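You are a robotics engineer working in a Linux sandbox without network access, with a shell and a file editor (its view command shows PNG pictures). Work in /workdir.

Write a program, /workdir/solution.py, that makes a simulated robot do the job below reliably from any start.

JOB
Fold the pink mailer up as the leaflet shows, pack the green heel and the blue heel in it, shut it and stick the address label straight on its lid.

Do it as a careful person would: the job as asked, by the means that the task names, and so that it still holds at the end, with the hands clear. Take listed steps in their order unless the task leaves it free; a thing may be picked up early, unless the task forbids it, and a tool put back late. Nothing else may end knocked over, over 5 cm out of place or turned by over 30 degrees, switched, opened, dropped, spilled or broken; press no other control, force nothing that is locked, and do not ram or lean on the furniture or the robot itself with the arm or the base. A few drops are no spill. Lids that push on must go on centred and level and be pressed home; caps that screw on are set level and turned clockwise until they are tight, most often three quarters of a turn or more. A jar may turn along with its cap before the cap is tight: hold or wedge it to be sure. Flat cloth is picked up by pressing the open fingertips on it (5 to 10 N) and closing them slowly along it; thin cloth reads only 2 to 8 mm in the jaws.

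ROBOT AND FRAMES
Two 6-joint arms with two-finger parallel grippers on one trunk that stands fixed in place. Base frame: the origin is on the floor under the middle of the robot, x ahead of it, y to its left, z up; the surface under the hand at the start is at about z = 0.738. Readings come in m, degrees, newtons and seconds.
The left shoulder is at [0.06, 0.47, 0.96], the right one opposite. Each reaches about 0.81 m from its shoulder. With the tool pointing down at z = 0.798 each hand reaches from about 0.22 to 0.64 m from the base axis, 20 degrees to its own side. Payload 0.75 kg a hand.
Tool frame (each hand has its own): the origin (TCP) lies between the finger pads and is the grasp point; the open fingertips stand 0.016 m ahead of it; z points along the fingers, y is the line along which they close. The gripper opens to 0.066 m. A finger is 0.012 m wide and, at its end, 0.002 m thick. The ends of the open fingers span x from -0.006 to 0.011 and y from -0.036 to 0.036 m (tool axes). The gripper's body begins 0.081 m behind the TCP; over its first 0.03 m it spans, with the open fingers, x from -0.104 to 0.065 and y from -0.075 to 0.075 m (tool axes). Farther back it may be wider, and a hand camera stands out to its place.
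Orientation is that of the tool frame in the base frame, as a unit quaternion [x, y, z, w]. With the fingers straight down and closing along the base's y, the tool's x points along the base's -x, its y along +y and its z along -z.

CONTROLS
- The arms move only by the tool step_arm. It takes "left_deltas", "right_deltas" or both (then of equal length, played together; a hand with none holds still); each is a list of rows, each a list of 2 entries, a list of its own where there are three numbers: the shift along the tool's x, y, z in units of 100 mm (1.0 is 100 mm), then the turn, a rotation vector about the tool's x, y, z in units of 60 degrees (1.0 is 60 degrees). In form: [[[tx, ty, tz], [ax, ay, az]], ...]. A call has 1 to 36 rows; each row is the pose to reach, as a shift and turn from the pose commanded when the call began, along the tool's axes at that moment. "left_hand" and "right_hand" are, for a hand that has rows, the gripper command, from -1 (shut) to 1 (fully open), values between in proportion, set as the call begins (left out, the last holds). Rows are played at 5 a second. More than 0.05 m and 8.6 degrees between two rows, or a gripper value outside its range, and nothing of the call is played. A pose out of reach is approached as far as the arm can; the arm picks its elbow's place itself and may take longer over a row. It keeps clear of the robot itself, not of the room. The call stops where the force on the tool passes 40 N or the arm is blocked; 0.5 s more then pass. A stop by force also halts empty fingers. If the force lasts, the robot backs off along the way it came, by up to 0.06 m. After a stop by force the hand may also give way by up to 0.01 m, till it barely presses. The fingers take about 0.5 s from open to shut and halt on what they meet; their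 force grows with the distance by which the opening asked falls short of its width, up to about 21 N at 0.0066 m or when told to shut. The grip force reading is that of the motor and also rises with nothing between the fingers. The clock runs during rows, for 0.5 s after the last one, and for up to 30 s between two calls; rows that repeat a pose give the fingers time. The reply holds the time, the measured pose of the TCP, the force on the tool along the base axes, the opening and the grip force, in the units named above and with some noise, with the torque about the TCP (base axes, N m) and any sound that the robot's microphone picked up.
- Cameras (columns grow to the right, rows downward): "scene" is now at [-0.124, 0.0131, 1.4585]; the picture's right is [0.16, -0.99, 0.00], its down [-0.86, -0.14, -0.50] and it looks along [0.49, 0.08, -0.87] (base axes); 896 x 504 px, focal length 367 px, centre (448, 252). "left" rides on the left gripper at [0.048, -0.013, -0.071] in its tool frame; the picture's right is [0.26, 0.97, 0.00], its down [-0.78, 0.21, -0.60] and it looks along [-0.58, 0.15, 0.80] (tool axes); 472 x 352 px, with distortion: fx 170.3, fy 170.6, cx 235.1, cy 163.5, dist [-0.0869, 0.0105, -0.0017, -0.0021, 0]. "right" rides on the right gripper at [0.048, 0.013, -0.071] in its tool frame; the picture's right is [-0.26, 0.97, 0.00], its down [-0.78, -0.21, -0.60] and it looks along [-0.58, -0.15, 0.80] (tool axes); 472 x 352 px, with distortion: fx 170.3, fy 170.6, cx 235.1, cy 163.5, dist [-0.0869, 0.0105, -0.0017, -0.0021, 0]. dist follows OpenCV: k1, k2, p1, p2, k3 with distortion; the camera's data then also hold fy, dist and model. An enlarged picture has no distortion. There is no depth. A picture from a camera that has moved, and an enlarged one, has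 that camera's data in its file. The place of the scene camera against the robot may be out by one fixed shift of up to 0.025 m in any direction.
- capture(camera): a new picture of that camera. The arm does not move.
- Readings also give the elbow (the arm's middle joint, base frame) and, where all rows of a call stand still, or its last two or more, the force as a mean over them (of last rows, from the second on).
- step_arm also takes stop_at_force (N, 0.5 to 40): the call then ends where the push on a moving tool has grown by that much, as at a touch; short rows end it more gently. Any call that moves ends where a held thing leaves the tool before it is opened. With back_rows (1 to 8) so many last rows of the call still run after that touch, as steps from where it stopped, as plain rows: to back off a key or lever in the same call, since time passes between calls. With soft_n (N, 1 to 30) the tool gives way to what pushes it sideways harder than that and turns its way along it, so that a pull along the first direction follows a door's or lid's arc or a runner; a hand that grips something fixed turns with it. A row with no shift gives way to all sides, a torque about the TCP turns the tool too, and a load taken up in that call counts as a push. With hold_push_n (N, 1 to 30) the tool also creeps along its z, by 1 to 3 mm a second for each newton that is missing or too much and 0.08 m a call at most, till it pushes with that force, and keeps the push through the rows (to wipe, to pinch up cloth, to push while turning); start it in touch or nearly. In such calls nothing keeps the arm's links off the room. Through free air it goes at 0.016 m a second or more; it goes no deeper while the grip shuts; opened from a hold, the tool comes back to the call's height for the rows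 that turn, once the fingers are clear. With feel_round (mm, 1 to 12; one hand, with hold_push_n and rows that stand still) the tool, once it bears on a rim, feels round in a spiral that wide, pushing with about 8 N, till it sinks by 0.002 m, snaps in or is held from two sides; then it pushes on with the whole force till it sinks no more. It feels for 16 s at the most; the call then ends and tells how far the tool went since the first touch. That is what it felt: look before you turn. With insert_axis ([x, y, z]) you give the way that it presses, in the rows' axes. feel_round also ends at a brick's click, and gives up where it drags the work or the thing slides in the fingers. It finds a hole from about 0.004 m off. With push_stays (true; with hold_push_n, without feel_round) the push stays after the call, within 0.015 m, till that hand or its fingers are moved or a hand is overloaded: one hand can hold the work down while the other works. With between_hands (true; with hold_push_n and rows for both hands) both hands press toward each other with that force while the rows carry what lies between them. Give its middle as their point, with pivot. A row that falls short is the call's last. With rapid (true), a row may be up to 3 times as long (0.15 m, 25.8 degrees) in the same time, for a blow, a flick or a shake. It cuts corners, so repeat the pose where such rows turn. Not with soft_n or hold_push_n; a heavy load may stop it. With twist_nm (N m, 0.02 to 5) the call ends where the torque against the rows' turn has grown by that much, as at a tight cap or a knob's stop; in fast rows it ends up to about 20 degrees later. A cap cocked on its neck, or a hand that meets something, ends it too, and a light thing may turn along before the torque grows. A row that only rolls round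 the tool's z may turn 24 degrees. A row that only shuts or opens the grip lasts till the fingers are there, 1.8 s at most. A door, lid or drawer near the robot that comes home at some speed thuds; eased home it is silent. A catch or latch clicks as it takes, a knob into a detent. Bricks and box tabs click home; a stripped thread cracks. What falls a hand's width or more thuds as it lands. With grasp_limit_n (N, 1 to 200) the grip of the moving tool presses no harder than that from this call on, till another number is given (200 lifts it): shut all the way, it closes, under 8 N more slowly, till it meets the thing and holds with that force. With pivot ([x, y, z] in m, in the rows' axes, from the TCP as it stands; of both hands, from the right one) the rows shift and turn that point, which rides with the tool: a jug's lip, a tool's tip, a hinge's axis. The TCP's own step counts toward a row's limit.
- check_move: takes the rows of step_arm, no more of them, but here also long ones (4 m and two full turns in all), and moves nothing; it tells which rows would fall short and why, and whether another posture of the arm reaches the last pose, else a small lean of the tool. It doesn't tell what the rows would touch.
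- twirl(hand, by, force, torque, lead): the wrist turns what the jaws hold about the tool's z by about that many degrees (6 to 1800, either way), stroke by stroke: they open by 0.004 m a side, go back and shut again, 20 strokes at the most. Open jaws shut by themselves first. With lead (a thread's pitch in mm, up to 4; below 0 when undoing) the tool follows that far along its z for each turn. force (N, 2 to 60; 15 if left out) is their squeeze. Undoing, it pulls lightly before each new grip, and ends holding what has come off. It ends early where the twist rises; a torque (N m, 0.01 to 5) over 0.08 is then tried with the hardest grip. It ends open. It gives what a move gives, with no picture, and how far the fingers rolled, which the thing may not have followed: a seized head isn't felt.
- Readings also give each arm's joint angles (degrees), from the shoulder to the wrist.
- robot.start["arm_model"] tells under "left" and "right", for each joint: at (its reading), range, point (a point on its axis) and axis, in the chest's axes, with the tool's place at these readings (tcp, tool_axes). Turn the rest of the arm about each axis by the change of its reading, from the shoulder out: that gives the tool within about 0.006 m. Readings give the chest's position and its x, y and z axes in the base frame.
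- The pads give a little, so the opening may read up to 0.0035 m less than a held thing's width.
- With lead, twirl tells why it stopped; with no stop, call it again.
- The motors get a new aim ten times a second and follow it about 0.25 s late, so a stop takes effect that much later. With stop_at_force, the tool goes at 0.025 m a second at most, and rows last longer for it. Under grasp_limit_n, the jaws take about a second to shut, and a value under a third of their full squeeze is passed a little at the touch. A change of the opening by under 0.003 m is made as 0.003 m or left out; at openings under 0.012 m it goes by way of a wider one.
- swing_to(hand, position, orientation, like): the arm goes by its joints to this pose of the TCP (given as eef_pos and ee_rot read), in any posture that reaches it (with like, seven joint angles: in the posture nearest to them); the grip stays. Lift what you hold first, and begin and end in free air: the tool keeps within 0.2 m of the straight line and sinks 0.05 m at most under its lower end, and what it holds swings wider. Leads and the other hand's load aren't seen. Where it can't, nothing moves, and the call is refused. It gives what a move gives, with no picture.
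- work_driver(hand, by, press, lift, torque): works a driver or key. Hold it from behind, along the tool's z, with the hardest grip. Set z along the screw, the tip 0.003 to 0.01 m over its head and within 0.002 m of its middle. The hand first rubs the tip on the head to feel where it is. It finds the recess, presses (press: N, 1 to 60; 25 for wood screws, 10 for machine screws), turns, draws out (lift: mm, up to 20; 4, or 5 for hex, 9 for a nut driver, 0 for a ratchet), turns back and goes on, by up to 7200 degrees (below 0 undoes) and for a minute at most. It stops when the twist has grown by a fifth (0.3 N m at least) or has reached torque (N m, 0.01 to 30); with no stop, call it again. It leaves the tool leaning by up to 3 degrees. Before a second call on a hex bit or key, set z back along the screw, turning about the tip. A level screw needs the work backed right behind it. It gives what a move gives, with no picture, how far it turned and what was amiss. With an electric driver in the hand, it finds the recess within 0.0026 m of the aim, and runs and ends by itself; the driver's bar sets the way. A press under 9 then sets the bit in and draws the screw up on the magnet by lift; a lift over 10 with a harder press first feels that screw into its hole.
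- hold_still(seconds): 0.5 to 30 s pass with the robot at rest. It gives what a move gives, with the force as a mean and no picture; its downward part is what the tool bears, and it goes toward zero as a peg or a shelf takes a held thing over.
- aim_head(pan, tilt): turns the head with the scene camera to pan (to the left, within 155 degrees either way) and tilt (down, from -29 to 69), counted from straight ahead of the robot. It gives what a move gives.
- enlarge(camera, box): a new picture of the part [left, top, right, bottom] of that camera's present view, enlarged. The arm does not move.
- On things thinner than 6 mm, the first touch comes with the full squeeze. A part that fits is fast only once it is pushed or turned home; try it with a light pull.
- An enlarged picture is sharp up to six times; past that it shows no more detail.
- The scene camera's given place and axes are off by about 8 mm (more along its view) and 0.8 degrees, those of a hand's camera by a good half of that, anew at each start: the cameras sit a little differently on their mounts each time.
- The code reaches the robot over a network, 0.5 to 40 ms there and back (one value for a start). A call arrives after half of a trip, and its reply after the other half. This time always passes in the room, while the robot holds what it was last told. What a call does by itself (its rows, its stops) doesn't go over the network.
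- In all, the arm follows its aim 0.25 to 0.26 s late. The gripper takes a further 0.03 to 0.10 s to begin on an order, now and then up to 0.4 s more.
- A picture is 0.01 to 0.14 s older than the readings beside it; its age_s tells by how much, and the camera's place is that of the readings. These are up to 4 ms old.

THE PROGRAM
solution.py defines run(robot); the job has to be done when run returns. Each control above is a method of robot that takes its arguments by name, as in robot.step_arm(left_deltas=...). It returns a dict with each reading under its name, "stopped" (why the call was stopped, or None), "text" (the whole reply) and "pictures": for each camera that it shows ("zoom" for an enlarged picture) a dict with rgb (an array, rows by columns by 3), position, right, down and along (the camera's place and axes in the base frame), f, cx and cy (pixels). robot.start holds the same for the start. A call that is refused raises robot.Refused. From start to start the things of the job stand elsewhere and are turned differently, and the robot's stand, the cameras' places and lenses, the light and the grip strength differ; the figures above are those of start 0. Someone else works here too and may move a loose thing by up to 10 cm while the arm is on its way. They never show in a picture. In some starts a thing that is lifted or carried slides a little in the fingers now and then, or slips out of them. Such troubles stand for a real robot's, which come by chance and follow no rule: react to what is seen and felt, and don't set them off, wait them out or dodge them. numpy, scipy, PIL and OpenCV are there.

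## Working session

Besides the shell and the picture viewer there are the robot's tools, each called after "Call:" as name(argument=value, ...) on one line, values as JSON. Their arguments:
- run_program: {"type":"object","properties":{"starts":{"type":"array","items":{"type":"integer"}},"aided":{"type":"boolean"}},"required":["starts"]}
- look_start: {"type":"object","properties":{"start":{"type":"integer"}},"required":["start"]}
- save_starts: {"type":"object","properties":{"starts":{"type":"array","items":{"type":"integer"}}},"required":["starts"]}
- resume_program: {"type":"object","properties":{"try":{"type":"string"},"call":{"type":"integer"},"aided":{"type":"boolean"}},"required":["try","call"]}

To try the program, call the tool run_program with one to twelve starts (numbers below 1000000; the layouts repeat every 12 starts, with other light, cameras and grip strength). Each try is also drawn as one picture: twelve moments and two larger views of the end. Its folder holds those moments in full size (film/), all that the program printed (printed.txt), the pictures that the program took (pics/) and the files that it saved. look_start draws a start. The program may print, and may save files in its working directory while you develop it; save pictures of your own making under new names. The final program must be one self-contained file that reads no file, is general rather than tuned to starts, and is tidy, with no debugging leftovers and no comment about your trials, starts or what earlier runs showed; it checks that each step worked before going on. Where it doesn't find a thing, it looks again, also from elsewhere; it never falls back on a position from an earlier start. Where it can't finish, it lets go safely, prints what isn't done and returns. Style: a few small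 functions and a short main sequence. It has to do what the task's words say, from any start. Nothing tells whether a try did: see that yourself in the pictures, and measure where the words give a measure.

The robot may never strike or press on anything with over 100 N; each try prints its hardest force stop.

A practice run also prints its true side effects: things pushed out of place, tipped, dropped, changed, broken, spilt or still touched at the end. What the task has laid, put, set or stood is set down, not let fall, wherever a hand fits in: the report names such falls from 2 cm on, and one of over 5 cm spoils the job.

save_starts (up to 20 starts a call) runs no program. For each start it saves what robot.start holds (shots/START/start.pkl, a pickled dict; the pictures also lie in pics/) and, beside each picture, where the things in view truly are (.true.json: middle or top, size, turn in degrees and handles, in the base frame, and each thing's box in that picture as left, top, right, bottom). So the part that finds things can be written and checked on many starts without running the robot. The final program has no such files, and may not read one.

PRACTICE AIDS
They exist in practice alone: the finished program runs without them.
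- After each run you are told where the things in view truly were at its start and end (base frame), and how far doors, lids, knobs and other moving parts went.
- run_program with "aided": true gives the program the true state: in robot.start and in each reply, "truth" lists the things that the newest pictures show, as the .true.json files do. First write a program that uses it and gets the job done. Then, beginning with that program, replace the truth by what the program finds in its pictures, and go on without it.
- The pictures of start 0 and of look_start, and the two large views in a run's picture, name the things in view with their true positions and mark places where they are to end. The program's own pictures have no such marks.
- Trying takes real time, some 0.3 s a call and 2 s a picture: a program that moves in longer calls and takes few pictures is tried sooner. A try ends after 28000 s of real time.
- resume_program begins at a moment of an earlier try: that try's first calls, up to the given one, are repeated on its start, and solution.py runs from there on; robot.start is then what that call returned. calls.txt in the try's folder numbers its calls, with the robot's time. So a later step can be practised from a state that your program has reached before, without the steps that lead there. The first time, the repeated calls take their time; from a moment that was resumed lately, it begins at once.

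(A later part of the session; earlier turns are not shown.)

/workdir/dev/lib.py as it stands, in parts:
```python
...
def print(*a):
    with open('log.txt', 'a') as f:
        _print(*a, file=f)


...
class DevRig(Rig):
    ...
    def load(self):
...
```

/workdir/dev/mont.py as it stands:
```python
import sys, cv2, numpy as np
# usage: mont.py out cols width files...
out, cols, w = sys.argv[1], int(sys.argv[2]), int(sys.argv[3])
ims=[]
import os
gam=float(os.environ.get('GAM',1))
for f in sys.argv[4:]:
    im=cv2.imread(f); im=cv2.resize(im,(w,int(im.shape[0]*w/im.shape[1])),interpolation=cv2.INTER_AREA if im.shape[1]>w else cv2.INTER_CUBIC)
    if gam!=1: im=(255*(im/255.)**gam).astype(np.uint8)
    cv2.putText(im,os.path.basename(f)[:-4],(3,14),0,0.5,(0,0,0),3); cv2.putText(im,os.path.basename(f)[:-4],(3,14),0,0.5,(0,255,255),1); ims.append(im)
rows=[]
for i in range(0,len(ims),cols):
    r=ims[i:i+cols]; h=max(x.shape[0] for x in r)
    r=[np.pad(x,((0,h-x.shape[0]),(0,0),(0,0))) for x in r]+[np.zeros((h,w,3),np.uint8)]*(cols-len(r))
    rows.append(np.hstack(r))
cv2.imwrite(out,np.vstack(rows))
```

View /workdir/pics/m.png

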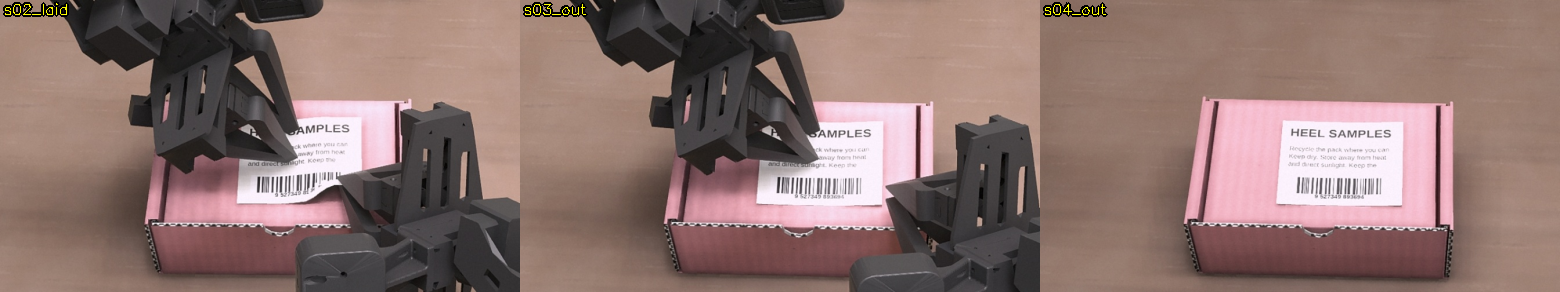

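```bash
cd /workdir/dev
for f in e1 e12 e14 e15 e17 e18 e19; do echo "=== $f"; cat $f.py; done; ls -la ../runs/032_start3/solution.py; tail -32 ../runs/030_start3/solution.py
```

```text
=== e1

def home(arm):
    return pose((0.30, -0.40 * arm.side, 1.0), axes(vec(0, 0, -1), vec(0, 1, 0)))


def run(robot):
    rig = DevRig(Counted(robot))
    rng = np.random.default_rng(1)
    box = true_box(robot.start)
    for arm in rig.arms:
        rig.swing(arm, arm.joints(home(arm), arm.q))
    rig.robot.aim_head(pan=3, tilt=55)
    rig.scene = View(rig.robot.capture(camera='scene')['pictures']['scene'])
    sights = []
    for arm in rig.arms:
        n = 0
        while n < 9:
            tilt, az = rad(rng.uniform(0, 55)), rng.uniform(-np.pi, np.pi)
            z = vec(np.sin(tilt) * np.cos(az), np.sin(tilt) * np.sin(az), -np.cos(tilt))
            M = axes(z, vec(0, 1, 0)) @ rz(rng.uniform(-2.5, 2.5))
            p = apply(box, vec(0, .05, 0)) + vec(*rng.uniform(-.06, .06, 2), 0) - M @ vec(-.3, 0, .95) * rng.uniform(.11, .2)
            T = pose(p, M)
            if p[2] < 0.84 or not .27 < p[0] < .46 or not .27 < (p - .13 * z)[0] < .5: continue
            if any(slack(q := arm.joints(P)) < 6 or q[4] < .3 or abs(q[3]) > 1.6 for P in line(arm.tip(arm.aim), T)): continue
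            rig.go(arm, T, rest=2); n += 1
            v = rig.picture(arm.name)
            mount = inv(fk(arm.side, arm.q)) @ v.camera
            seen, share = fit_flat(v, inv(v.camera) @ box)
            if share > .8: sights.append((arm, arm.q, mount, seen))
            print(arm.name, round(share, 2), rig.miss(arm) * 1000, deg(arm.q - arm.aim).round(2).tolist(), arm.way, weight(arm.side, arm.q))
        rig.go(arm, home(arm))
    t = time.time()
    rig.box, rms = calibrate(rig, sights, box)
    print(time.time() - t, rms, (rig.box - box)[:3, 3] * 1000)
    for arm in rig.arms: print(deg(arm.error[:6]), arm.error[6:9] * 1000, arm.error[12:15] * 1000)
    rig.save('cal')
    pickle.dump(rig.log, open('log.pkl', 'wb'))
=== e12

@guarded
def run(rig, L, R):
    z = rig.box[2, 3]; rig.quiet = ('leg', 'landed', 'carry')
    carry_tuck(rig, [(0, 5, 73), (0, 15, 66), (0, 30, 55), (0, 45, 42), (0, 62, 30), (0, 75, 20), (0, 90, 10), (0, 105, 0), (0, 120, -10), (0, 134, -20)])
    rig.shot('top', L, at=(0, 40, 60), w=130)
    carry_tuck(rig, [(0, 110, 5), (0, 90, 20), (0, 75, 30), (0, 64, 33)])
    lift_off(rig, R, 50); rig.locate()
    for _ in range(2):
        rig.box = flat_pose(0.36, 0.13, rad(-90), z) if _ == 0 else rig.box
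        if _ == 0: carry_tuck(rig, [(0, 60, 33)])
        else: carry_tuck(rig, [(0, 64, 33)])
        rig.locate()
    rig.save('c')
    hold(rig, R, 60, -76, 28, 26, 24); rig.locate(); rig.save('d')
    rig.quiet = ()
    carry_tuck(rig, [(10, 62, 30), (20, 62, 25), (35, 62, 15), (52, 62, 5)])
    rig.shot('tip', L, at=(0, 0, 80), w=130); rig.quiet = ('carry',)
    carry_tuck(rig, [(35, 62, 15), (20, 62, 25)])
    lift_off(rig, R, 50)
    carry_tuck(rig, [(10, 62, 30), (0, 62, 35)])
    rig.grip(L, 0.066); rig.go(L, up(L.goal, 50)); rig.locate(); rig.save('e')
    rig.go(R, pose((0, -.1, 0)) @ R.goal); hold(rig, R, 178, 0, 15, 24); rig.locate()
    flatten_back(rig); rig.locate(); rig.save('f')
    rig.travel(L, rest_pose(L))
    fold_ear(rig, L, 1); rig.locate(); rig.save('g')
=== e14

@guarded
def run(rig, L, R):
    z = rig.box[2, 3]; rig.quiet = ('leg', 'landed', 'carry', 'press ', 'ear35', 'ear140')
    rig.box = flat_pose(0.36, 0.18, rad(-90), z)
    carry_tuck(rig, [(0, 60, 33)]); rig.locate('B')
    hold(rig, R, 60, -76, 28, 26, 24)
    carry_tuck(rig, [(10, 62, 30), (20, 62, 25), (35, 62, 15), (52, 62, 5), (35, 62, 15), (20, 62, 25)])
    lift_off(rig, R, 50)
    carry_tuck(rig, [(10, 62, 30), (0, 62, 35)])
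    rig.grip(L, 0.066); rig.go(L, up(L.goal, 50)); rig.locate('crack')
    rig.go(R, pose((0, -.1, 0)) @ R.goal); hold(rig, R, 168, 0, 18, 30)
    flatten_back(rig); rig.locate('flat'); rig.save('f')
    rig.travel(L, rest_pose(L))
    fold_back_ear(rig, L); right_back(rig); rig.locate('lbe')
    rig.go(L, pose((0, .2, 0)) @ L.goal)
    hold(rig, L, -168, 0, 18, 30); lift_off(rig, R); rig.save('g')
    fold_back_ear(rig, R); rig.locate('rbe'); rig.save('h')
    flatten_front(rig, R, 0.5); rig.locate('F')
    flatten_front(rig, R, 20, False); rig.locate('F20'); rig.save('i')
    fold_front_ear(rig, R, 1); rig.locate('rfe')
    rig.go(R, pose((0, -.13, .02)) @ R.goal)
    hold(rig, R, 165, 0, 15, 30); lift_off(rig, L); rig.save('j')
    fold_front_ear(rig, L, -1); rig.travel(L, rest_pose(L)); rig.locate('lfe'); rig.save('k')
=== e15

@guarded
def run(rig, L, R):
    z = rig.box[2, 3]; rig.quiet = ('leg', 'landed', 'carry', 'press ', 'ear35', 'ear140', 'front up')
    fold_front_ear(rig, R); rig.locate('rfe')
    rig.go(R, pose((0, -.13, .02)) @ R.goal)
    hold(rig, R, 165, 0, 15, 30); lift_off(rig, L); rig.save('j')
    fold_front_ear(rig, L); rig.travel(L, rest_pose(L)); rig.locate('lfe'); rig.save('k')
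=== e17

@guarded
def run(rig, L, R):
    z = rig.box[2, 3]; rig.quiet = ('leg', 'landed', 'carry', 'press ', 'ear', 'front up', 'opened', 'behind')
    right_back(rig); rig.go(L, pose(-0.15 * rig.box[:3, 0]) @ L.goal); rig.travel(L, hand(rig.box, (-130, -84, 130), (-28, 0), -Y)); rig.locate('nudged')
    fold_front_ear(rig, L); lift_off(rig, R); rig.locate('ears'); rig.save('k')
    start_side(rig, R, flat_pose(.36, .19, -np.pi / 2, z)); rig.locate('started')
    carry_tray(rig, L, up(rig.box, 12)); set_down(rig, L, flat_pose(.35, .12, -np.pi / 2, z)); rig.locate('moved'); rig.save('l')
    fold_side(rig, R); rig.locate('side'); rig.save('m')
    rig.grip(R, .04); rig.go(R, up(R.goal, 80)); rig.locate('open'); rig.shot('r', cam='right')
=== e18

@guarded
def run(rig, L, R):
    z = rig.box[2, 3]; rig.quiet = ('leg', 'landed', 'carry', 'press ', 'ear', 'front up', 'opened', 'behind', 'side up', 'under', 'down')
    start_side(rig, L, flat_pose(.35, .12, -np.pi / 2, z)); rig.locate('started')
    fold_side(rig, L); rig.save('o'); seat_side(rig, L); rig.locate('seated')
    R.push = np.zeros(3); rig.grip(R, .03); rig.go(R, up(R.goal, 120)); rig.travel(R, rest_pose(R)); rig.go(L, up(L.goal, 60)); rig.travel(L, rest_pose(L)); rig.locate('done'); rig.save('p')
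    rig.shot('feeder', at=(310, 80, 75), w=70)
=== e19

@guarded
def run(rig, L, R):
    z = rig.box[2, 3]; rig.quiet = ('heel', 'under', 'down', 'side up', 'roll')
    start_side(rig, L, flat_pose(.35, .12, -np.pi / 2, z)); rig.locate('started')
    fold_side(rig, L); seat_side(rig, L); rig.locate('seated')
    R.push = np.zeros(3); rig.grip(R, .03); rig.go(R, up(R.goal, 70)); rig.go(R, aside(rig, R, R.goal)); rig.save('o')
    for x, side in ((.359, 1), (.458, -1)):
        move_heel(rig, flat_pose(x, .501, 0, z), rig.box @ pose((side * .028, -.005, .003)))
    rig.locate('packed'); rig.save('p')
    tuck_wings(rig); rig.locate('wings'); rig.save('q')
    rig.go(L, aside(rig, L, L.goal)); T = hand(rig.box, (86, -20, 66), (30, 0), -Y); come(rig, R, T)
    press(rig, R, T, 18, 30, 15); rig.locate('held'); rig.save('r')
    shut_lid(rig); lift_off(rig, R); rig.travel(L, rest_pose(L)); rig.locate('shut'); rig.save('s')
-rw-r--r-- 1 agent agent 36667 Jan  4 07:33 ../runs/032_start3/solution.py
def onpanel(rig, A, finger, name):
    b = true_box(rig.reply)
    if b is None: b = rig.box
    b[2, 3] = rig.box[2, 3]
    return apply(inv(folded(true_angles(rig))[name]), apply(inv(b) @ A.tip(), vec(0, finger * A.width / 2, 0)) * 1000)

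STATE=b'eJytlmtQE1cUgBOSEPExQUSrlepUEJlKMxRsDQ5yA0GixkYEoaLy2CRLNkoS2CRGhCoOIka38cHVwVTRoigotY4PZFrbq4xtgaKCQpXOtKgjtUWR4BQf0GrDbmC0lZTpcH7kZu+e/c65u/nuJpe7+xMPFh0fwwCKm46nGSH9LUWvWAUpTgSphRRXh2lxSLAprkGjwuHCF46geDhJ6klITdCZtBlZwhSlnsSFWlO6UYORJJYFqdEpJK7U6wxG0qQ0wkJI8ehMSPF1KialEMpY+VDCVsACGAsDZGyZVz4kRlE8lTErA++7xC1NBC1bmLMcih0G5XI5XZ7+kLGMUGGR7CC2B5+fZd0Auuu/O9xSHgKyEwXHP6M0KOKceURX4HZUI+6IHFFahEr/vKAKL9KhnYWH7K3j1Uib1VaU6jcZtRXfuNnrF4fCVx6JH5urBL2RXVXCRhxFZ9/tzfsZR0h6ymwfiSG2rWnVU3U4CA712fb7t2uB2/26aL41D3B6vtJlSteBzydeVm1d4wugoy2KY8DUkBhJjOlbIyHoX6G74+ANiySI5YyUnSE+i7kq0D92Y+c4mUXpA2N/Hs0ckUZqlEaNXucCfCyrW5AqJ4DZUlu9lMwHoftjS6JbN4JX503O+UymWa5CgxmG0O1Qg4bylXqtFtOpXsPlyribaXKuu+nqW4IXnSjy1NKgae8mg4cweEnCVStYR9nEMz66Dth3vfbX3k0Cl0d7TOp90Ql2RvgfFbnFIU7yNumpyhag3xikzmiwIn9hWcsWaywyec+QjHXwfEQzx81NsAPXfdqdzwrTaF2sPvWL26LF7Y3A/+yC6ZWlzSiGJySjC1hi7FBN8vKK/LCfzq//8EbxY6Bw5tFMdqYL4i9eCeP31TaCkql++T+sb0bZB2brr+exxPtMy6sEE1eAi4KK2LLTj4FySu+StjwnkWfWqIwElIKTbakRltmLKI7ZIdF/PTQ7+scIBjtmiqTpSSX+GiqHoU5Mo8NbfLm+L1gXXr6RJopHatQEvYUQHIJL8Ih4wl3GJvj/5nkxvB1Jq1svXWmTINunWxc0Fc9BgUf89pR/aQbfx19YzX6UhwISsKhIwWZQWZfSMqXrOBo3dYvo+ng1CKjdFVUlnAyeGnc3Y9PjQMaBWQ+uPFegbY2Fh6s7MOTv+/4lUXkg2nWioKlqUjZKRzGwfBOJwpJ32O+HUODRKP/APacx5FEQt+LZs2zAp2riyyal0neB8BlecQnf4fWVeGd4VSXec6novTM9t553og/qNqLA4BzQ6lQ0x6loz/wl8oXzcsDtWddK6h2KVs+jFQVcRlFUZZjW8UedFWla4xd6nl0K/o+ihGjwFa8cRE+3OR3dNYlnBvRMfElPAgzO2/Trm1ET/K+B+TyW1SusGQVnjmHrN7DEeNfUvKR2DFm6exNlJx+DTe2rg8tnXmN40QNaEtJhU5JByweX0ba3L8aIX73uVr+MBI6RKpjkePUalLgOZ7SkuAka3Ox4t5NqBZRT7DQoFRs1fRwb5e5IM5Kv09+NqejJVMhhKubqxfSm4a50/EEgMZcbfXWTmWhLPwZu+zY8EAa1o4OVZk1lzB0Q/ltLRc/Kr1GlbV2nd3cnmllhkYQcLUX13j+GGGTFIP5i2WG52AByD8TMPbaq5Rv+sr9uPk24g+alPuG/HdqOPJeFnqlZ82RIvyITxVHo17pss+EIfkLi2YDu31C7X3r2cAAbN2VR1N7jzcA5j/rz+s8flNo4HrNLBmnDDspH32k4UXdvaG0K/wboBnl2'
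COUNT=42

@guarded
def run(rig, L, R):
    z = rig.box[2, 3]
    rig.locate()
    move_heel(rig, flat_pose(0.36, 0.385, rad(-7), z), flat_pose(0.36, 0.5, 0, z))
    move_heel(rig, flat_pose(0.531, 0.244, rad(15), z), flat_pose(0.46, 0.5, 0, z))
    A = flat_pose(0.245, 0.13, rad(-90), z)
    for arm in (L, R):
        press(rig, arm, hand(rig.box, (arm.side * 120, 20, 3.5), (0, 0), arm.side * Y), 10, width=0)
    slide(rig, A, [L, R], 10)
    for arm in (L, R): lift_off(rig, arm)
    rig.locate(); rig.save('a')
    hold(rig, R, 45, 128, 36, 28); rig.locate()
    print(prise(rig, L, vec(35, 220, 0), Y, 54, -Y, 50, 8))
    rig.locate(); rig.save('b')
    lift_off(rig, R, 30); hold(rig, R, 78, -15, 36, 20); rig.locate()
    grip_tuck(rig); rig.save('c')
    carry_tuck(rig, [(5, 73), (15, 63), (30, 50), (45, 35), (60, 20)])
    slide(rig, flat_pose(0.348, 0.13, rad(-90), z), [R], 12, [L]); rig.locate()
    carry_tuck(rig, [(75, 10), (90, 5), (108, 0)])
    rig.shot('top', at=(0, 40, 60), w=130)
    carry_tuck(rig, [(90, 10), (75, 20), (58, 35)])
    rig.grip(L, 0.066); rig.go(L, up(L.goal, 50)); rig.locate(); rig.save('d')
```

```bash
cd /workdir/dev && sed -n '/^COUNT=/,$p' ../runs/032_start3/solution.py; cut -c1-170 ../runs/032_start3/log.txt | head -24;  echo; cut -c1-170 ../runs/030_start3/log.txt | grep -v leg | head -12; sed -n '/^COUNT=/,$p' ../runs/050_start3/solution.py; sed -n '/^def move_heel/,/^$/p' ../runs/030_start3/solution.py; sed -n '/^def right_back/,/^$/p' ../runs/046_start3/solution.py; cut -c1-170 ../runs/041_start3/log.txt; cat ../runs/041_start3/printed.txt; grep -c . ../runs/041_start3/calls.txt; grep COUNT= ../runs/041_start3/solution.py ../runs/043_start3/solution.py ../runs/046_start3/solution.py; nproc
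```

```text
COUNT=82

@guarded
def run(rig, L, R):
    z = rig.box[2, 3]; rig.quiet = ('leg', 'landed')
    move_heel(rig, flat_pose(0.454, 0.297, rad(20), z), flat_pose(0.46, 0.5, 0, z))
    for x in (0.25, 0.26, 0.27, 0.28, 0.29):
        for zz in (0, -12):
            keep = L.command
            T = [fk(L.side, L.posture(hand(flat_pose(x, 0.085, rad(-90), z), (0, 0, h), (0, -6), -Y))) for h in (100, zz)]
            print(x, zz, rig.robot.check_move(left_deltas=L.rows(T))['text'][:110].replace('\n', ' ')); L.command = keep
    hold(rig, R, 45, 128, 36, 28); rig.locate()
    print(prise(rig, L, vec(40, 220, 0), Y, 54, -Y, 45, 12))
    rig.locate(); rig.save('b')
    lift_off(rig, R, 30); hold(rig, R, 141, 18, 30, 24); rig.locate()
    grip_tuck(rig); rig.save('c')
    carry_tuck(rig, [(5, 73), (15, 63), (30, 50), (45, 35), (60, 25)])
    slide(rig, flat_pose(0.365, 0.13, rad(-90), z), [R], 12, [L]); rig.locate()
    carry_tuck(rig, [(75, 15), (90, 10), (108, 5)])
    rig.shot('top', at=(0, 40, 60), w=130); rig.quiet += ('carry',)
    carry_tuck(rig, [(90, 10), (75, 20), (58, 35)])
    rig.grip(L, 0.066); rig.go(L, up(L.goal, 50)); rig.locate(); rig.save('d')
    lift_off(rig, R, 30); hold(rig, R, 55, 30, 36, 28, 36); rig.locate()
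    print(prise(rig, L, vec(45, -54, 0), -Y, 60, -Y, 42, 13)); rig.go(L, up(L.goal, 60))
    rig.locate(); rig.save('e')
    lift_off(rig, R, 30); hold(rig, R, 175, 0, 15, 24); rig.locate()
    rig.go(L, up(L.goal, 130))
    flatten_back(rig); rig.locate(); rig.save('f')
heel | l (-180,189,4) m(-1,-1,-1) F(0,2,7) w44.4 g32.0 |  | off 0.2 -0.1 0.0
0.25 0 left hand would fall short: row 2 (row 2: the arm would meet the robot's body; short by 0.011 m and 0.0 degree
0.25 -12 left hand would fall short: row 2 (row 2: the arm would meet the robot's body; short by 0.021 m and 0.0 degree
0.26 0 every row is in reach
0.26 -12 left hand would fall short: row 2 (row 2: the arm would meet the robot's body; short by 0.009 m and 0.0 degree
0.27 0 left hand would fall short: row 2 (row 2: the arm would meet the other arm; short by 0.092 m and 0.0 degrees; 
0.27 -12 left hand would fall short: row 2 (row 2: the arm would meet the other arm; short by 0.104 m and 0.0 degrees; 
0.28 0 left hand would fall short: row 2 (row 2: the arm would meet the other arm; short by 0.098 m and 0.0 degrees; 
0.28 -12 left hand would fall short: row 2 (row 2: the arm would meet the other arm; short by 0.11 m and 0.0 degrees; a
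0.29 0 left hand would fall short: row 2 (row 2: the arm would meet the other arm; short by 0.1 m and 0.0 degrees; an
0.29 -12 left hand would fall short: row 2 (row 2: the arm would meet the other arm; short by 0.112 m and 0.0 degrees; 
look |  | off -0.7 0.2 0.0
edge | l (38,245,6) m(-2,2,2) F(1,15,1) w60.0 g9.0 | r (47,128,6) m(1,0,0) F(-2,-11,24) w66.0 g0.0 | T3 | off 0.7 -0.7 0.5
arc6 | l (38,246,8) m(-2,4,-1) F(5,23,-4) w57.0 g7.5 | T6 | off 0.7 -0.7 0.5
arc12 | l (39,246,20) m(-1,5,6) F(0,16,-2) w52.2 g7.5 | T19 | off 0.7 -0.7 0.5
arc18 | l (38,246,27) m(-2,6,6) F(5,20,0) w46.7 g5.6 | T26 | off 0.7 -0.7 0.5
arc24 | l (38,245,34) m(-2,7,9) F(6,21,2) w40.0 g5.1 | T36 | off 0.7 -0.7 0.5
arc30 | l (39,243,43) m(-1,8,12) F(-1,12,5) w29.2 g5.5 | T48 | off 0.7 -0.7 0.5
50.92153360284133
look | T19 | off 0.7 -0.3 0.5
look | T19 | off -2.0 0.1 0.1
pinch | l (46,229,37) m(-4,3,6) F(0,6,15) w2.8 g32.1 | T75 | off -0.2 -1.5 0.4
carry5 | l (47,227,45) m(-3,0,-2) F(-7,-8,0) w2.1 g32.2 | B1 L2 T75 | off -0.2 -1.0 0.1
carry15 | l (48,223,71) m(-2,1,-5) F(2,4,-3) w1.8 g32.2 | B8 L6 T66 | off -0.1 -1.0 0.1 t1

look |  | off -1.4 -1.8 0.3
heel | l (-342,-63,4) m(0,0,-1) F(1,1,5) w44.6 g32.1 |  | off 0.1 0.1 -0.0
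heel | l (-248,136,4) m(1,0,-1) F(0,1,1) w0.0 g25.0 |  | off 0.1 0.2 0.0
look |  | off 5.2 13.0 -1.9
look |  | off -0.9 0.0 -0.0
landed | l (33,245,3) m(-2,0,-1) F(0,-1,1) w66.0 g0.0 |  | off 0.5 -0.0 0.1
edge | l (33,243,6) m(-2,0,2) F(5,16,-1) w64.6 g4.9 | r (46,127,6) m(0,-1,0) F(2,-1,28) w65.5 g0.2 | T2 | off 0.7 -0.2 0.2
arc10 | l (34,245,14) m(-1,3,1) F(2,14,-4) w58.0 g4.5 | T12 | off 0.7 -0.4 0.2
arc20 | l (45,231,30) m(10,-9,7) F(2,4,-2) w44.2 g0.1 | T5 | off 0.7 -0.4 0.2
arc50 | l (41,215,41) m(6,-9,-4) F(9,12,-3) w0.0 g4.3 | T5 | off 0.7 -0.4 0.2
False
look | T5 | off 0.7 -0.4 0.2
COUNT=297

@guarded
def run(rig, L, R):
    z = rig.box[2, 3]; rig.quiet = ('leg', 'landed', 'carry', 'press ', 'ear', 'front up', 'opened', 'behind', 'side up')
    right_back(rig, R, X); rig.locate('nudged')
    fold_side(rig, R); rig.save('m'); seat_side(rig, R); rig.locate('seated')
    if true_angles(rig).get(('outer', 1), 90) < 80: return
    rig.go(R, hand(rig.box, (85, -15, 14), (0, 0), X), grip=.03, step=.015); rig.grip(R, 0)
    L.push = np.zeros(3); let_go(rig, L); rig.locate('free'); rig.save('n')
    start_side(rig, L, flat_pose(.35, .12, -np.pi / 2, z)); rig.locate('started')
    fold_side(rig, L); rig.save('o'); seat_side(rig, L); rig.locate('seated'); rig.save('p'); rig.shot('l', cam='left')
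def move_heel(rig, heel, place):
    arm = rig.left
    grasp = min((hand(heel, (0, 0, 5), (0, 0), k * Y) for k in (1, -1)), key=lambda T: abs(arm.posture(T)[5]))
    drop = min((hand(place, (0, 0, 5), (0, 0), k * Y) for k in (1, -1)), key=lambda T: abs(arm.posture(T)[5]))
    rig.travel(arm, up(grasp, 80), grip=OPEN / 1000)
    rig.go(arm, up(grasp, 25))
    rig.settle(arm, 0.0015)
    rig.go(arm, grasp, step=0.008)
    rig.grip(arm, 0)
    rig.mark('heel', arm)
    rig.go(arm, up(grasp, 60), up(drop, 60), up(drop, 10))
    rig.go(arm, drop, step=0.004)
    rig.grip(arm, OPEN / 1000)
    rig.go(arm, up(drop, 80))

def right_back(rig):
    arm, at = rig.left, partial(behind_lid, rig)
    rig.travel(arm, pose(-0.2 * rig.box[:3, 0]) @ up(at(70), 90), grip=0)
    rig.go(arm, up(at(50), 125), at(50))
    rig.go(arm, *map(at, (60, 75, 92, 75)), up(at(75), 90), step=0.015)

B | B54 L3 T35 rfe1 rbe-1 ro2 rt1 | off -0.2 -11.0 0.6 t2
crack | F17 B61 L1 T6 rfe1 rbe-1 ro1 rt1 | off 2.3 5.8 0.2
pressed44 | l (-1,12,29) m(-1,-1,0) F(3,12,11) w0.0 g25.0 | F17 B149 L1 lbe-31 rfe1 rbe-31 | off 0.2 -1.8 0.5
flat | F17 B87 T16 rfe1 rbe-13 | off 0.2 -1.8 0.4
ear95 | l (-84,-10,19) m(-2,1,-1) F(0,4,-5) w55.7 g0.1 | lbe91 rfe1 rbe-13 | off -0.2 -0.2 0.1
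ear175 | l (-42,21,20) m(-3,-1,-3) F(-3,-3,3) w55.7 g0.0 | F17 B70 lbe156 rfe1 rbe-13 | off -0.0 -0.1 0.1
lbe | F17 B87 L1 T17 rfe1 rbe-10 | off 0.0 0.0 0.0
ear95 | r (82,-10,19) m(0,1,0) F(5,-3,3) w55.9 g0.1 | lbe80 rfe1 rbe96 | off -0.2 -0.2 0.1
ear175 | r (37,21,25) m(-2,-1,1) F(8,-4,3) w55.9 g0.0 | F17 B69 L1 lbe80 rbe158 | off -0.3 -0.2 0.1
rbe | lbe80 rfe1 rbe81 | off -0.2 -0.2 0.1
front up | r (17,-23,58) m(-4,-8,1) F(11,-8,1) w66.0 g0.6 | F88 B69 L1 lbe80 rfe1 rbe81 | off -0.1 0.9 0.1
pressed29 | r (21,-12,28) m(1,0,-1) F(-5,-6,14) w0.0 g23.0 | F148 B69 L1 lfe-24 lbe80 rfe-24 rbe81 | off -0.9 3.9 0.9
F | F81 B69 lfe-8 lbe80 rfe-8 rbe81 | off -0.9 3.9 0.9
pressed24 | r (23,-9,23) m(3,3,-6) F(-2,-5,8) w0.0 g23.0 | F157 B70 L1 lfe-60 lbe80 rfe-60 rbe81 | off -0.1 2.3 0.7
F20 | F94 B70 lfe-32 lbe80 rfe-32 rbe81 | off -0.1 2.3 0.7
ear a | r (112,-36,34) m(-2,-4,1) F(8,-7,2) w0.0 g22.8 | F120 lfe-32 lbe80 lo1 rfe7 rbe81 ro-3 rt1 | off 0.1 -0.1 -0.0 t1
ear b | r (53,-44,34) m(-1,0,3) F(12,-6,2) w45.8 g0.0 | F127 B70 lfe-32 lbe80 rfe-5 rbe81 rt1 | off -0.4 8.2 2.3
ear c | r (53,-52,29) m(1,0,-4) F(-13,6,-2) w0.0 g25.3 | F95 B70 lfe-32 lbe80 rfe-5 rbe81 rt1 | off -0.4 8.2 2.3
rfe | F94 B70 lfe-32 lbe80 rfe-5 rbe81 | off -0.4 8.2 2.3
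ear a | l (-115,-34,32) m(-1,-2,-1) F(-4,-7,2) w0.0 g25.0 | F116 lfe11 lbe80 lo-4 lt2 li1 rfe-5 rbe81 ro1 | off -0.0 -0.2 0.1 t1
ear b | l (-56,-44,29) m(-1,-1,-2) F(-5,-4,2) w46.0 g0.1 | F128 B70 lbe80 lt1 rfe-5 rbe81 | off 0.3 9.7 -2.8
ear c | l (-52,-52,33) m(0,0,0) F(3,4,-3) w0.0 g23.1 | F94 B70 lbe80 lt1 rfe-5 rbe81 | off 0.3 9.7 -2.8
lfe | F94 B70 L1 T17 rfe-5 rbe81 | off 0.4 9.8 -2.8
STATE f after call 207
STATE g after call 226
STATE h after call 235
STATE i after call 251
STATE j after call 273
STATE k after call 283
283
../runs/041_start3/solution.py:COUNT=163
../runs/043_start3/solution.py:COUNT=247
../runs/046_start3/solution.py:COUNT=267
2
```

```bash
cd /workdir && python3 dev/mont.py pics/m.png 3 600 $(for i in 0 1 2 5 7 10; do echo shots/$i/pics/000_scene.png; done); cat runs/076_start3/pics/$(ls runs/076_start3/pics | grep json | tail -1) | head -c 700; echo; cat runs/072_start3/pics/$(ls runs/072_start3/pics | grep json | head -1) | head -c 700
```

```text
{"position": [-0.1147, 0.0047, 1.4665], "right": [0.0515, -0.9987, 0.0], "down": [-0.8184, -0.0422, -0.5732], "along": [0.5724, 0.0295, -0.8194], "f": 2090.3, "cx": 588.8, "cy": 380.0, "age_s": 0.023}
{"position": [0.3111, -0.1714, 0.8188], "right": [0.0049, 0.3634, -0.9316], "down": [-0.0632, 0.9299, 0.3624], "along": [0.998, 0.0572, 0.0275], "f": 138.6, "cx": 231.8, "cy": 161.1, "age_s": 0.042}
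```

View /workdir/pics/m.png

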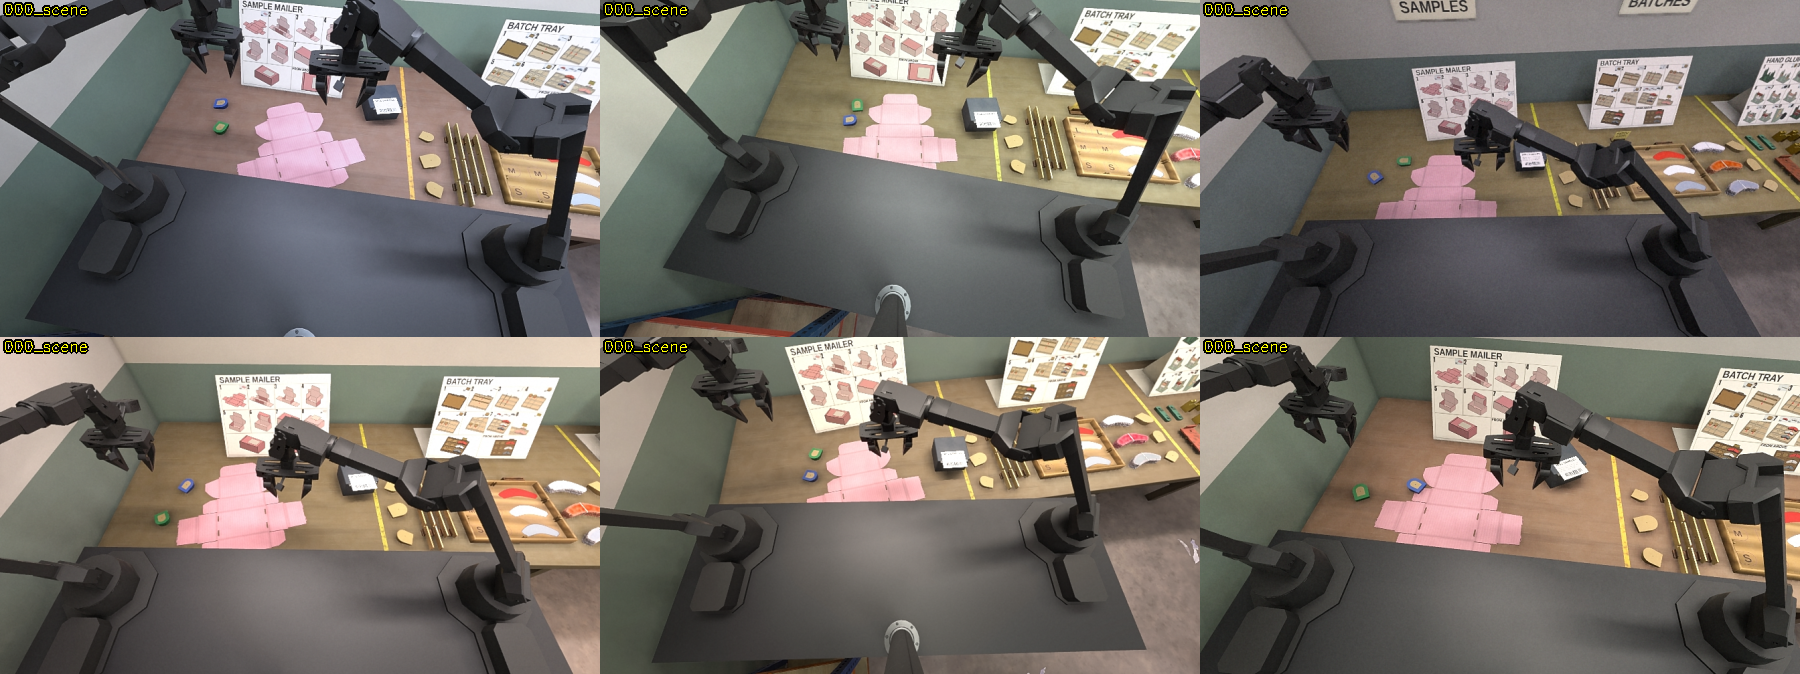

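Call:
save_starts(starts=[12,13,14,15,17,18,19,20,21,22,23,24,25,26,27,28,29,30,31,32])

```text
shots/12: start.pkl, pics/000_scene.true.json, pics/000_right.true.json, pics/000_left.true.json
shots/13: start.pkl, pics/000_scene.true.json, pics/000_right.true.json, pics/000_left.true.json
shots/14: start.pkl, pics/000_scene.true.json, pics/000_right.true.json, pics/000_left.true.json
shots/15: start.pkl, pics/000_scene.true.json, pics/000_right.true.json, pics/000_left.true.json
shots/17: start.pkl, pics/000_scene.true.json, pics/000_right.true.json, pics/000_left.true.json
shots/18: start.pkl, pics/000_scene.true.json, pics/000_right.true.json, pics/000_left.true.json
shots/19: start.pkl, pics/000_scene.true.json, pics/000_right.true.json, pics/000_left.true.json
shots/20: start.pkl, pics/000_scene.true.json, pics/000_right.true.json, pics/000_left.true.json
shots/21: start.pkl, pics/000_scene.true.json, pics/000_right.true.json, pics/000_left.true.json
shots/22: start.pkl, pics/000_scene.true.json, pics/000_right.true.json, pics/000_left.true.json
shots/23: start.pkl, pics/000_scene.true.json, pics/000_right.true.json, pics/000_left.true.json
shots/24: start.pkl, pics/000_scene.true.json, pics/000_right.true.json, pics/000_left.true.json
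shots/25: start.pkl, pics/000_scene.true.json, pics/000_right.true.json, pics/000_left.true.json
shots/26: start.pkl, pics/000_scene.true.json, pics/000_right.true.json, pics/000_left.true.json
shots/27: start.pkl, pics/000_scene.true.json, pics/000_right.true.json, pics/000_left.true.json
shots/28: start.pkl, pics/000_scene.true.json, pics/000_right.true.json, pics/000_left.true.json
shots/29: start.pkl, pics/000_scene.true.json, pics/000_right.true.json, pics/000_left.true.json
shots/30: start.pkl, pics/000_scene.true.json, pics/000_right.true.json, pics/000_left.true.json
shots/31: start.pkl, pics/000_scene.true.json, pics/000_right.true.json, pics/000_left.true.json
shots/32: start.pkl, pics/000_scene.true.json, pics/000_right.true.json, pics/000_left.true.json
```

```bash
cd /workdir && python3 - <<'E'
import json,glob,os,pickle
for s in sorted(map(int,os.listdir('shots')),key=lambda s:(s%12,s)):
    d=json.load(open(f'shots/{s}/pics/000_scene.true.json')); d=d if isinstance(d,list) else d['things']
    t={x['name']:x for x in d}
    f=lambda n:(f"{t[n]['centre'][0]:.2f},{t[n]['centre'][1]:.2f},{t[n]['yaw']:.0f},t{t[n]['tilt']}" if n in t else '-')
    ang=max([abs(x.get('now',0)) for x in d if 'mailer' in x['name']])
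    p=pickle.load(open(f'shots/{s}/start.pkl','rb'))['pictures']['scene']
    print(s,f('pink mailer'),ang,'|',f('green heel'),'|',f('blue heel'),'|',f('address label'),'|',round(p['f']))
E
```

```text
0 0.30,0.07,-66,t0 0 | 0.40,0.39,170,t0 | 0.52,0.43,-83,t0 | 0.54,-0.20,-77,t0 | 367
12 0.30,0.07,-66,t0 0 | 0.40,0.39,170,t0 | 0.52,0.43,-83,t0 | 0.54,-0.20,-77,t0 | 315
24 0.30,0.07,-66,t0 0 | 0.40,0.39,170,t0 | 0.52,0.43,-83,t0 | 0.54,-0.20,-77,t0 | 411
1 0.28,0.08,-79,t0 0 | 0.45,0.29,17,t0 | 0.37,0.30,-74,t0 | 0.42,-0.22,-77,t0 | 320
13 0.28,0.08,-79,t0 0 | 0.45,0.29,17,t0 | 0.37,0.30,-74,t0 | 0.42,-0.22,-77,t0 | 375
25 0.28,0.08,-79,t0 0 | 0.45,0.29,17,t0 | 0.37,0.30,-74,t0 | 0.42,-0.22,-77,t0 | 346
2 0.23,0.23,-90,t0 0 | 0.47,0.40,98,t0 | 0.39,0.50,48,t0 | 0.42,-0.13,-87,t0 | 323
14 0.23,0.23,-90,t0 0 | 0.47,0.40,98,t0 | 0.39,0.50,48,t0 | 0.42,-0.13,-87,t0 | 419
26 0.23,0.23,-90,t0 0 | 0.47,0.40,98,t0 | 0.39,0.50,47,t0 | 0.42,-0.13,-87,t0 | 369
3 0.34,0.04,-104,t0 0 | 0.36,0.39,-7,t0 | 0.53,0.24,15,t0 | 0.43,-0.19,-121,t0 | 327
15 0.34,0.04,-104,t0 0 | 0.36,0.39,-7,t0 | 0.53,0.24,15,t0 | 0.43,-0.19,-121,t0 | 332
27 0.34,0.04,-104,t0 0 | 0.36,0.39,-7,t0 | 0.53,0.24,15,t0 | 0.43,-0.19,-121,t0 | 313
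4 0.32,0.14,-85,t0 0 | 0.28,0.42,-126,t0 | 0.44,0.37,-170,t0 | 0.43,-0.14,-90,t0 | 305
28 0.32,0.14,-85,t0 0 | 0.28,0.42,-126,t0 | 0.44,0.37,-170,t0 | 0.43,-0.14,-90,t0 | 318
5 0.32,0.19,-78,t0 0 | 0.32,0.47,-149,t0 | 0.47,0.42,-29,t0 | 0.45,-0.22,-82,t0 | 367
17 0.32,0.19,-78,t0 0 | 0.32,0.47,-149,t0 | 0.47,0.42,-29,t0 | 0.45,-0.22,-82,t0 | 303
29 0.32,0.19,-78,t0 0 | 0.32,0.47,-149,t0 | 0.47,0.42,-29,t0 | 0.45,-0.22,-82,t0 | 382
6 0.34,0.10,-59,t0 0 | 0.28,0.38,11,t0 | 0.44,0.39,112,t0 | 0.46,-0.16,-107,t0 | 399
18 0.34,0.10,-59,t0 0 | 0.28,0.38,11,t0 | 0.44,0.39,112,t0 | 0.46,-0.16,-107,t0 | 416
30 0.34,0.10,-59,t0 0 | 0.28,0.38,11,t0 | 0.44,0.39,112,t0 | 0.46,-0.16,-107,t0 | 303
7 0.23,0.12,-78,t0 0 | 0.44,0.33,168,t0 | 0.33,0.34,-107,t0 | 0.35,-0.21,-87,t0 | 322
19 0.23,0.12,-78,t0 0 | 0.44,0.33,168,t0 | 0.33,0.34,-107,t0 | 0.35,-0.21,-87,t0 | 350
31 0.23,0.12,-78,t0 0 | 0.44,0.33,168,t0 | 0.33,0.34,-107,t0 | 0.35,-0.21,-87,t0 | 321
8 0.31,0.22,-85,t0 0 | 0.34,0.50,-90,t0 | 0.25,0.50,-23,t0 | 0.41,-0.14,-108,t0 | 354
20 0.31,0.22,-85,t0 0 | 0.34,0.50,-90,t0 | 0.25,0.50,-23,t0 | 0.41,-0.14,-108,t0 | 410
32 0.31,0.22,-85,t0 0 | 0.34,0.50,-90,t0 | 0.25,0.50,-23,t0 | 0.41,-0.14,-108,t0 | 334
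9 0.27,0.10,-54,t0 0 | 0.33,0.49,84,t0 | 0.39,0.37,122,t0 | 0.49,-0.18,-100,t0 | 401
21 0.27,0.10,-54,t0 0 | 0.33,0.49,84,t0 | 0.39,0.37,122,t0 | 0.49,-0.18,-100,t0 | 308
10 0.30,0.20,-91,t0 0 | 0.37,0.50,30,t0 | 0.42,0.33,69,t5 | 0.49,-0.15,-60,t0 | 415
22 0.30,0.20,-91,t0 0 | 0.37,0.50,30,t0 | 0.42,0.33,69,t5 | 0.49,-0.15,-60,t0 | 364
11 0.34,0.19,-118,t0 0 | 0.36,0.47,0,t0 | 0.44,0.50,100,t0 | 0.44,-0.14,-79,t0 | 340
23 0.34,0.19,-118,t0 0 | 0.36,0.47,0,t0 | 0.44,0.50,100,t0 | 0.44,-0.14,-79,t0 | 387
```

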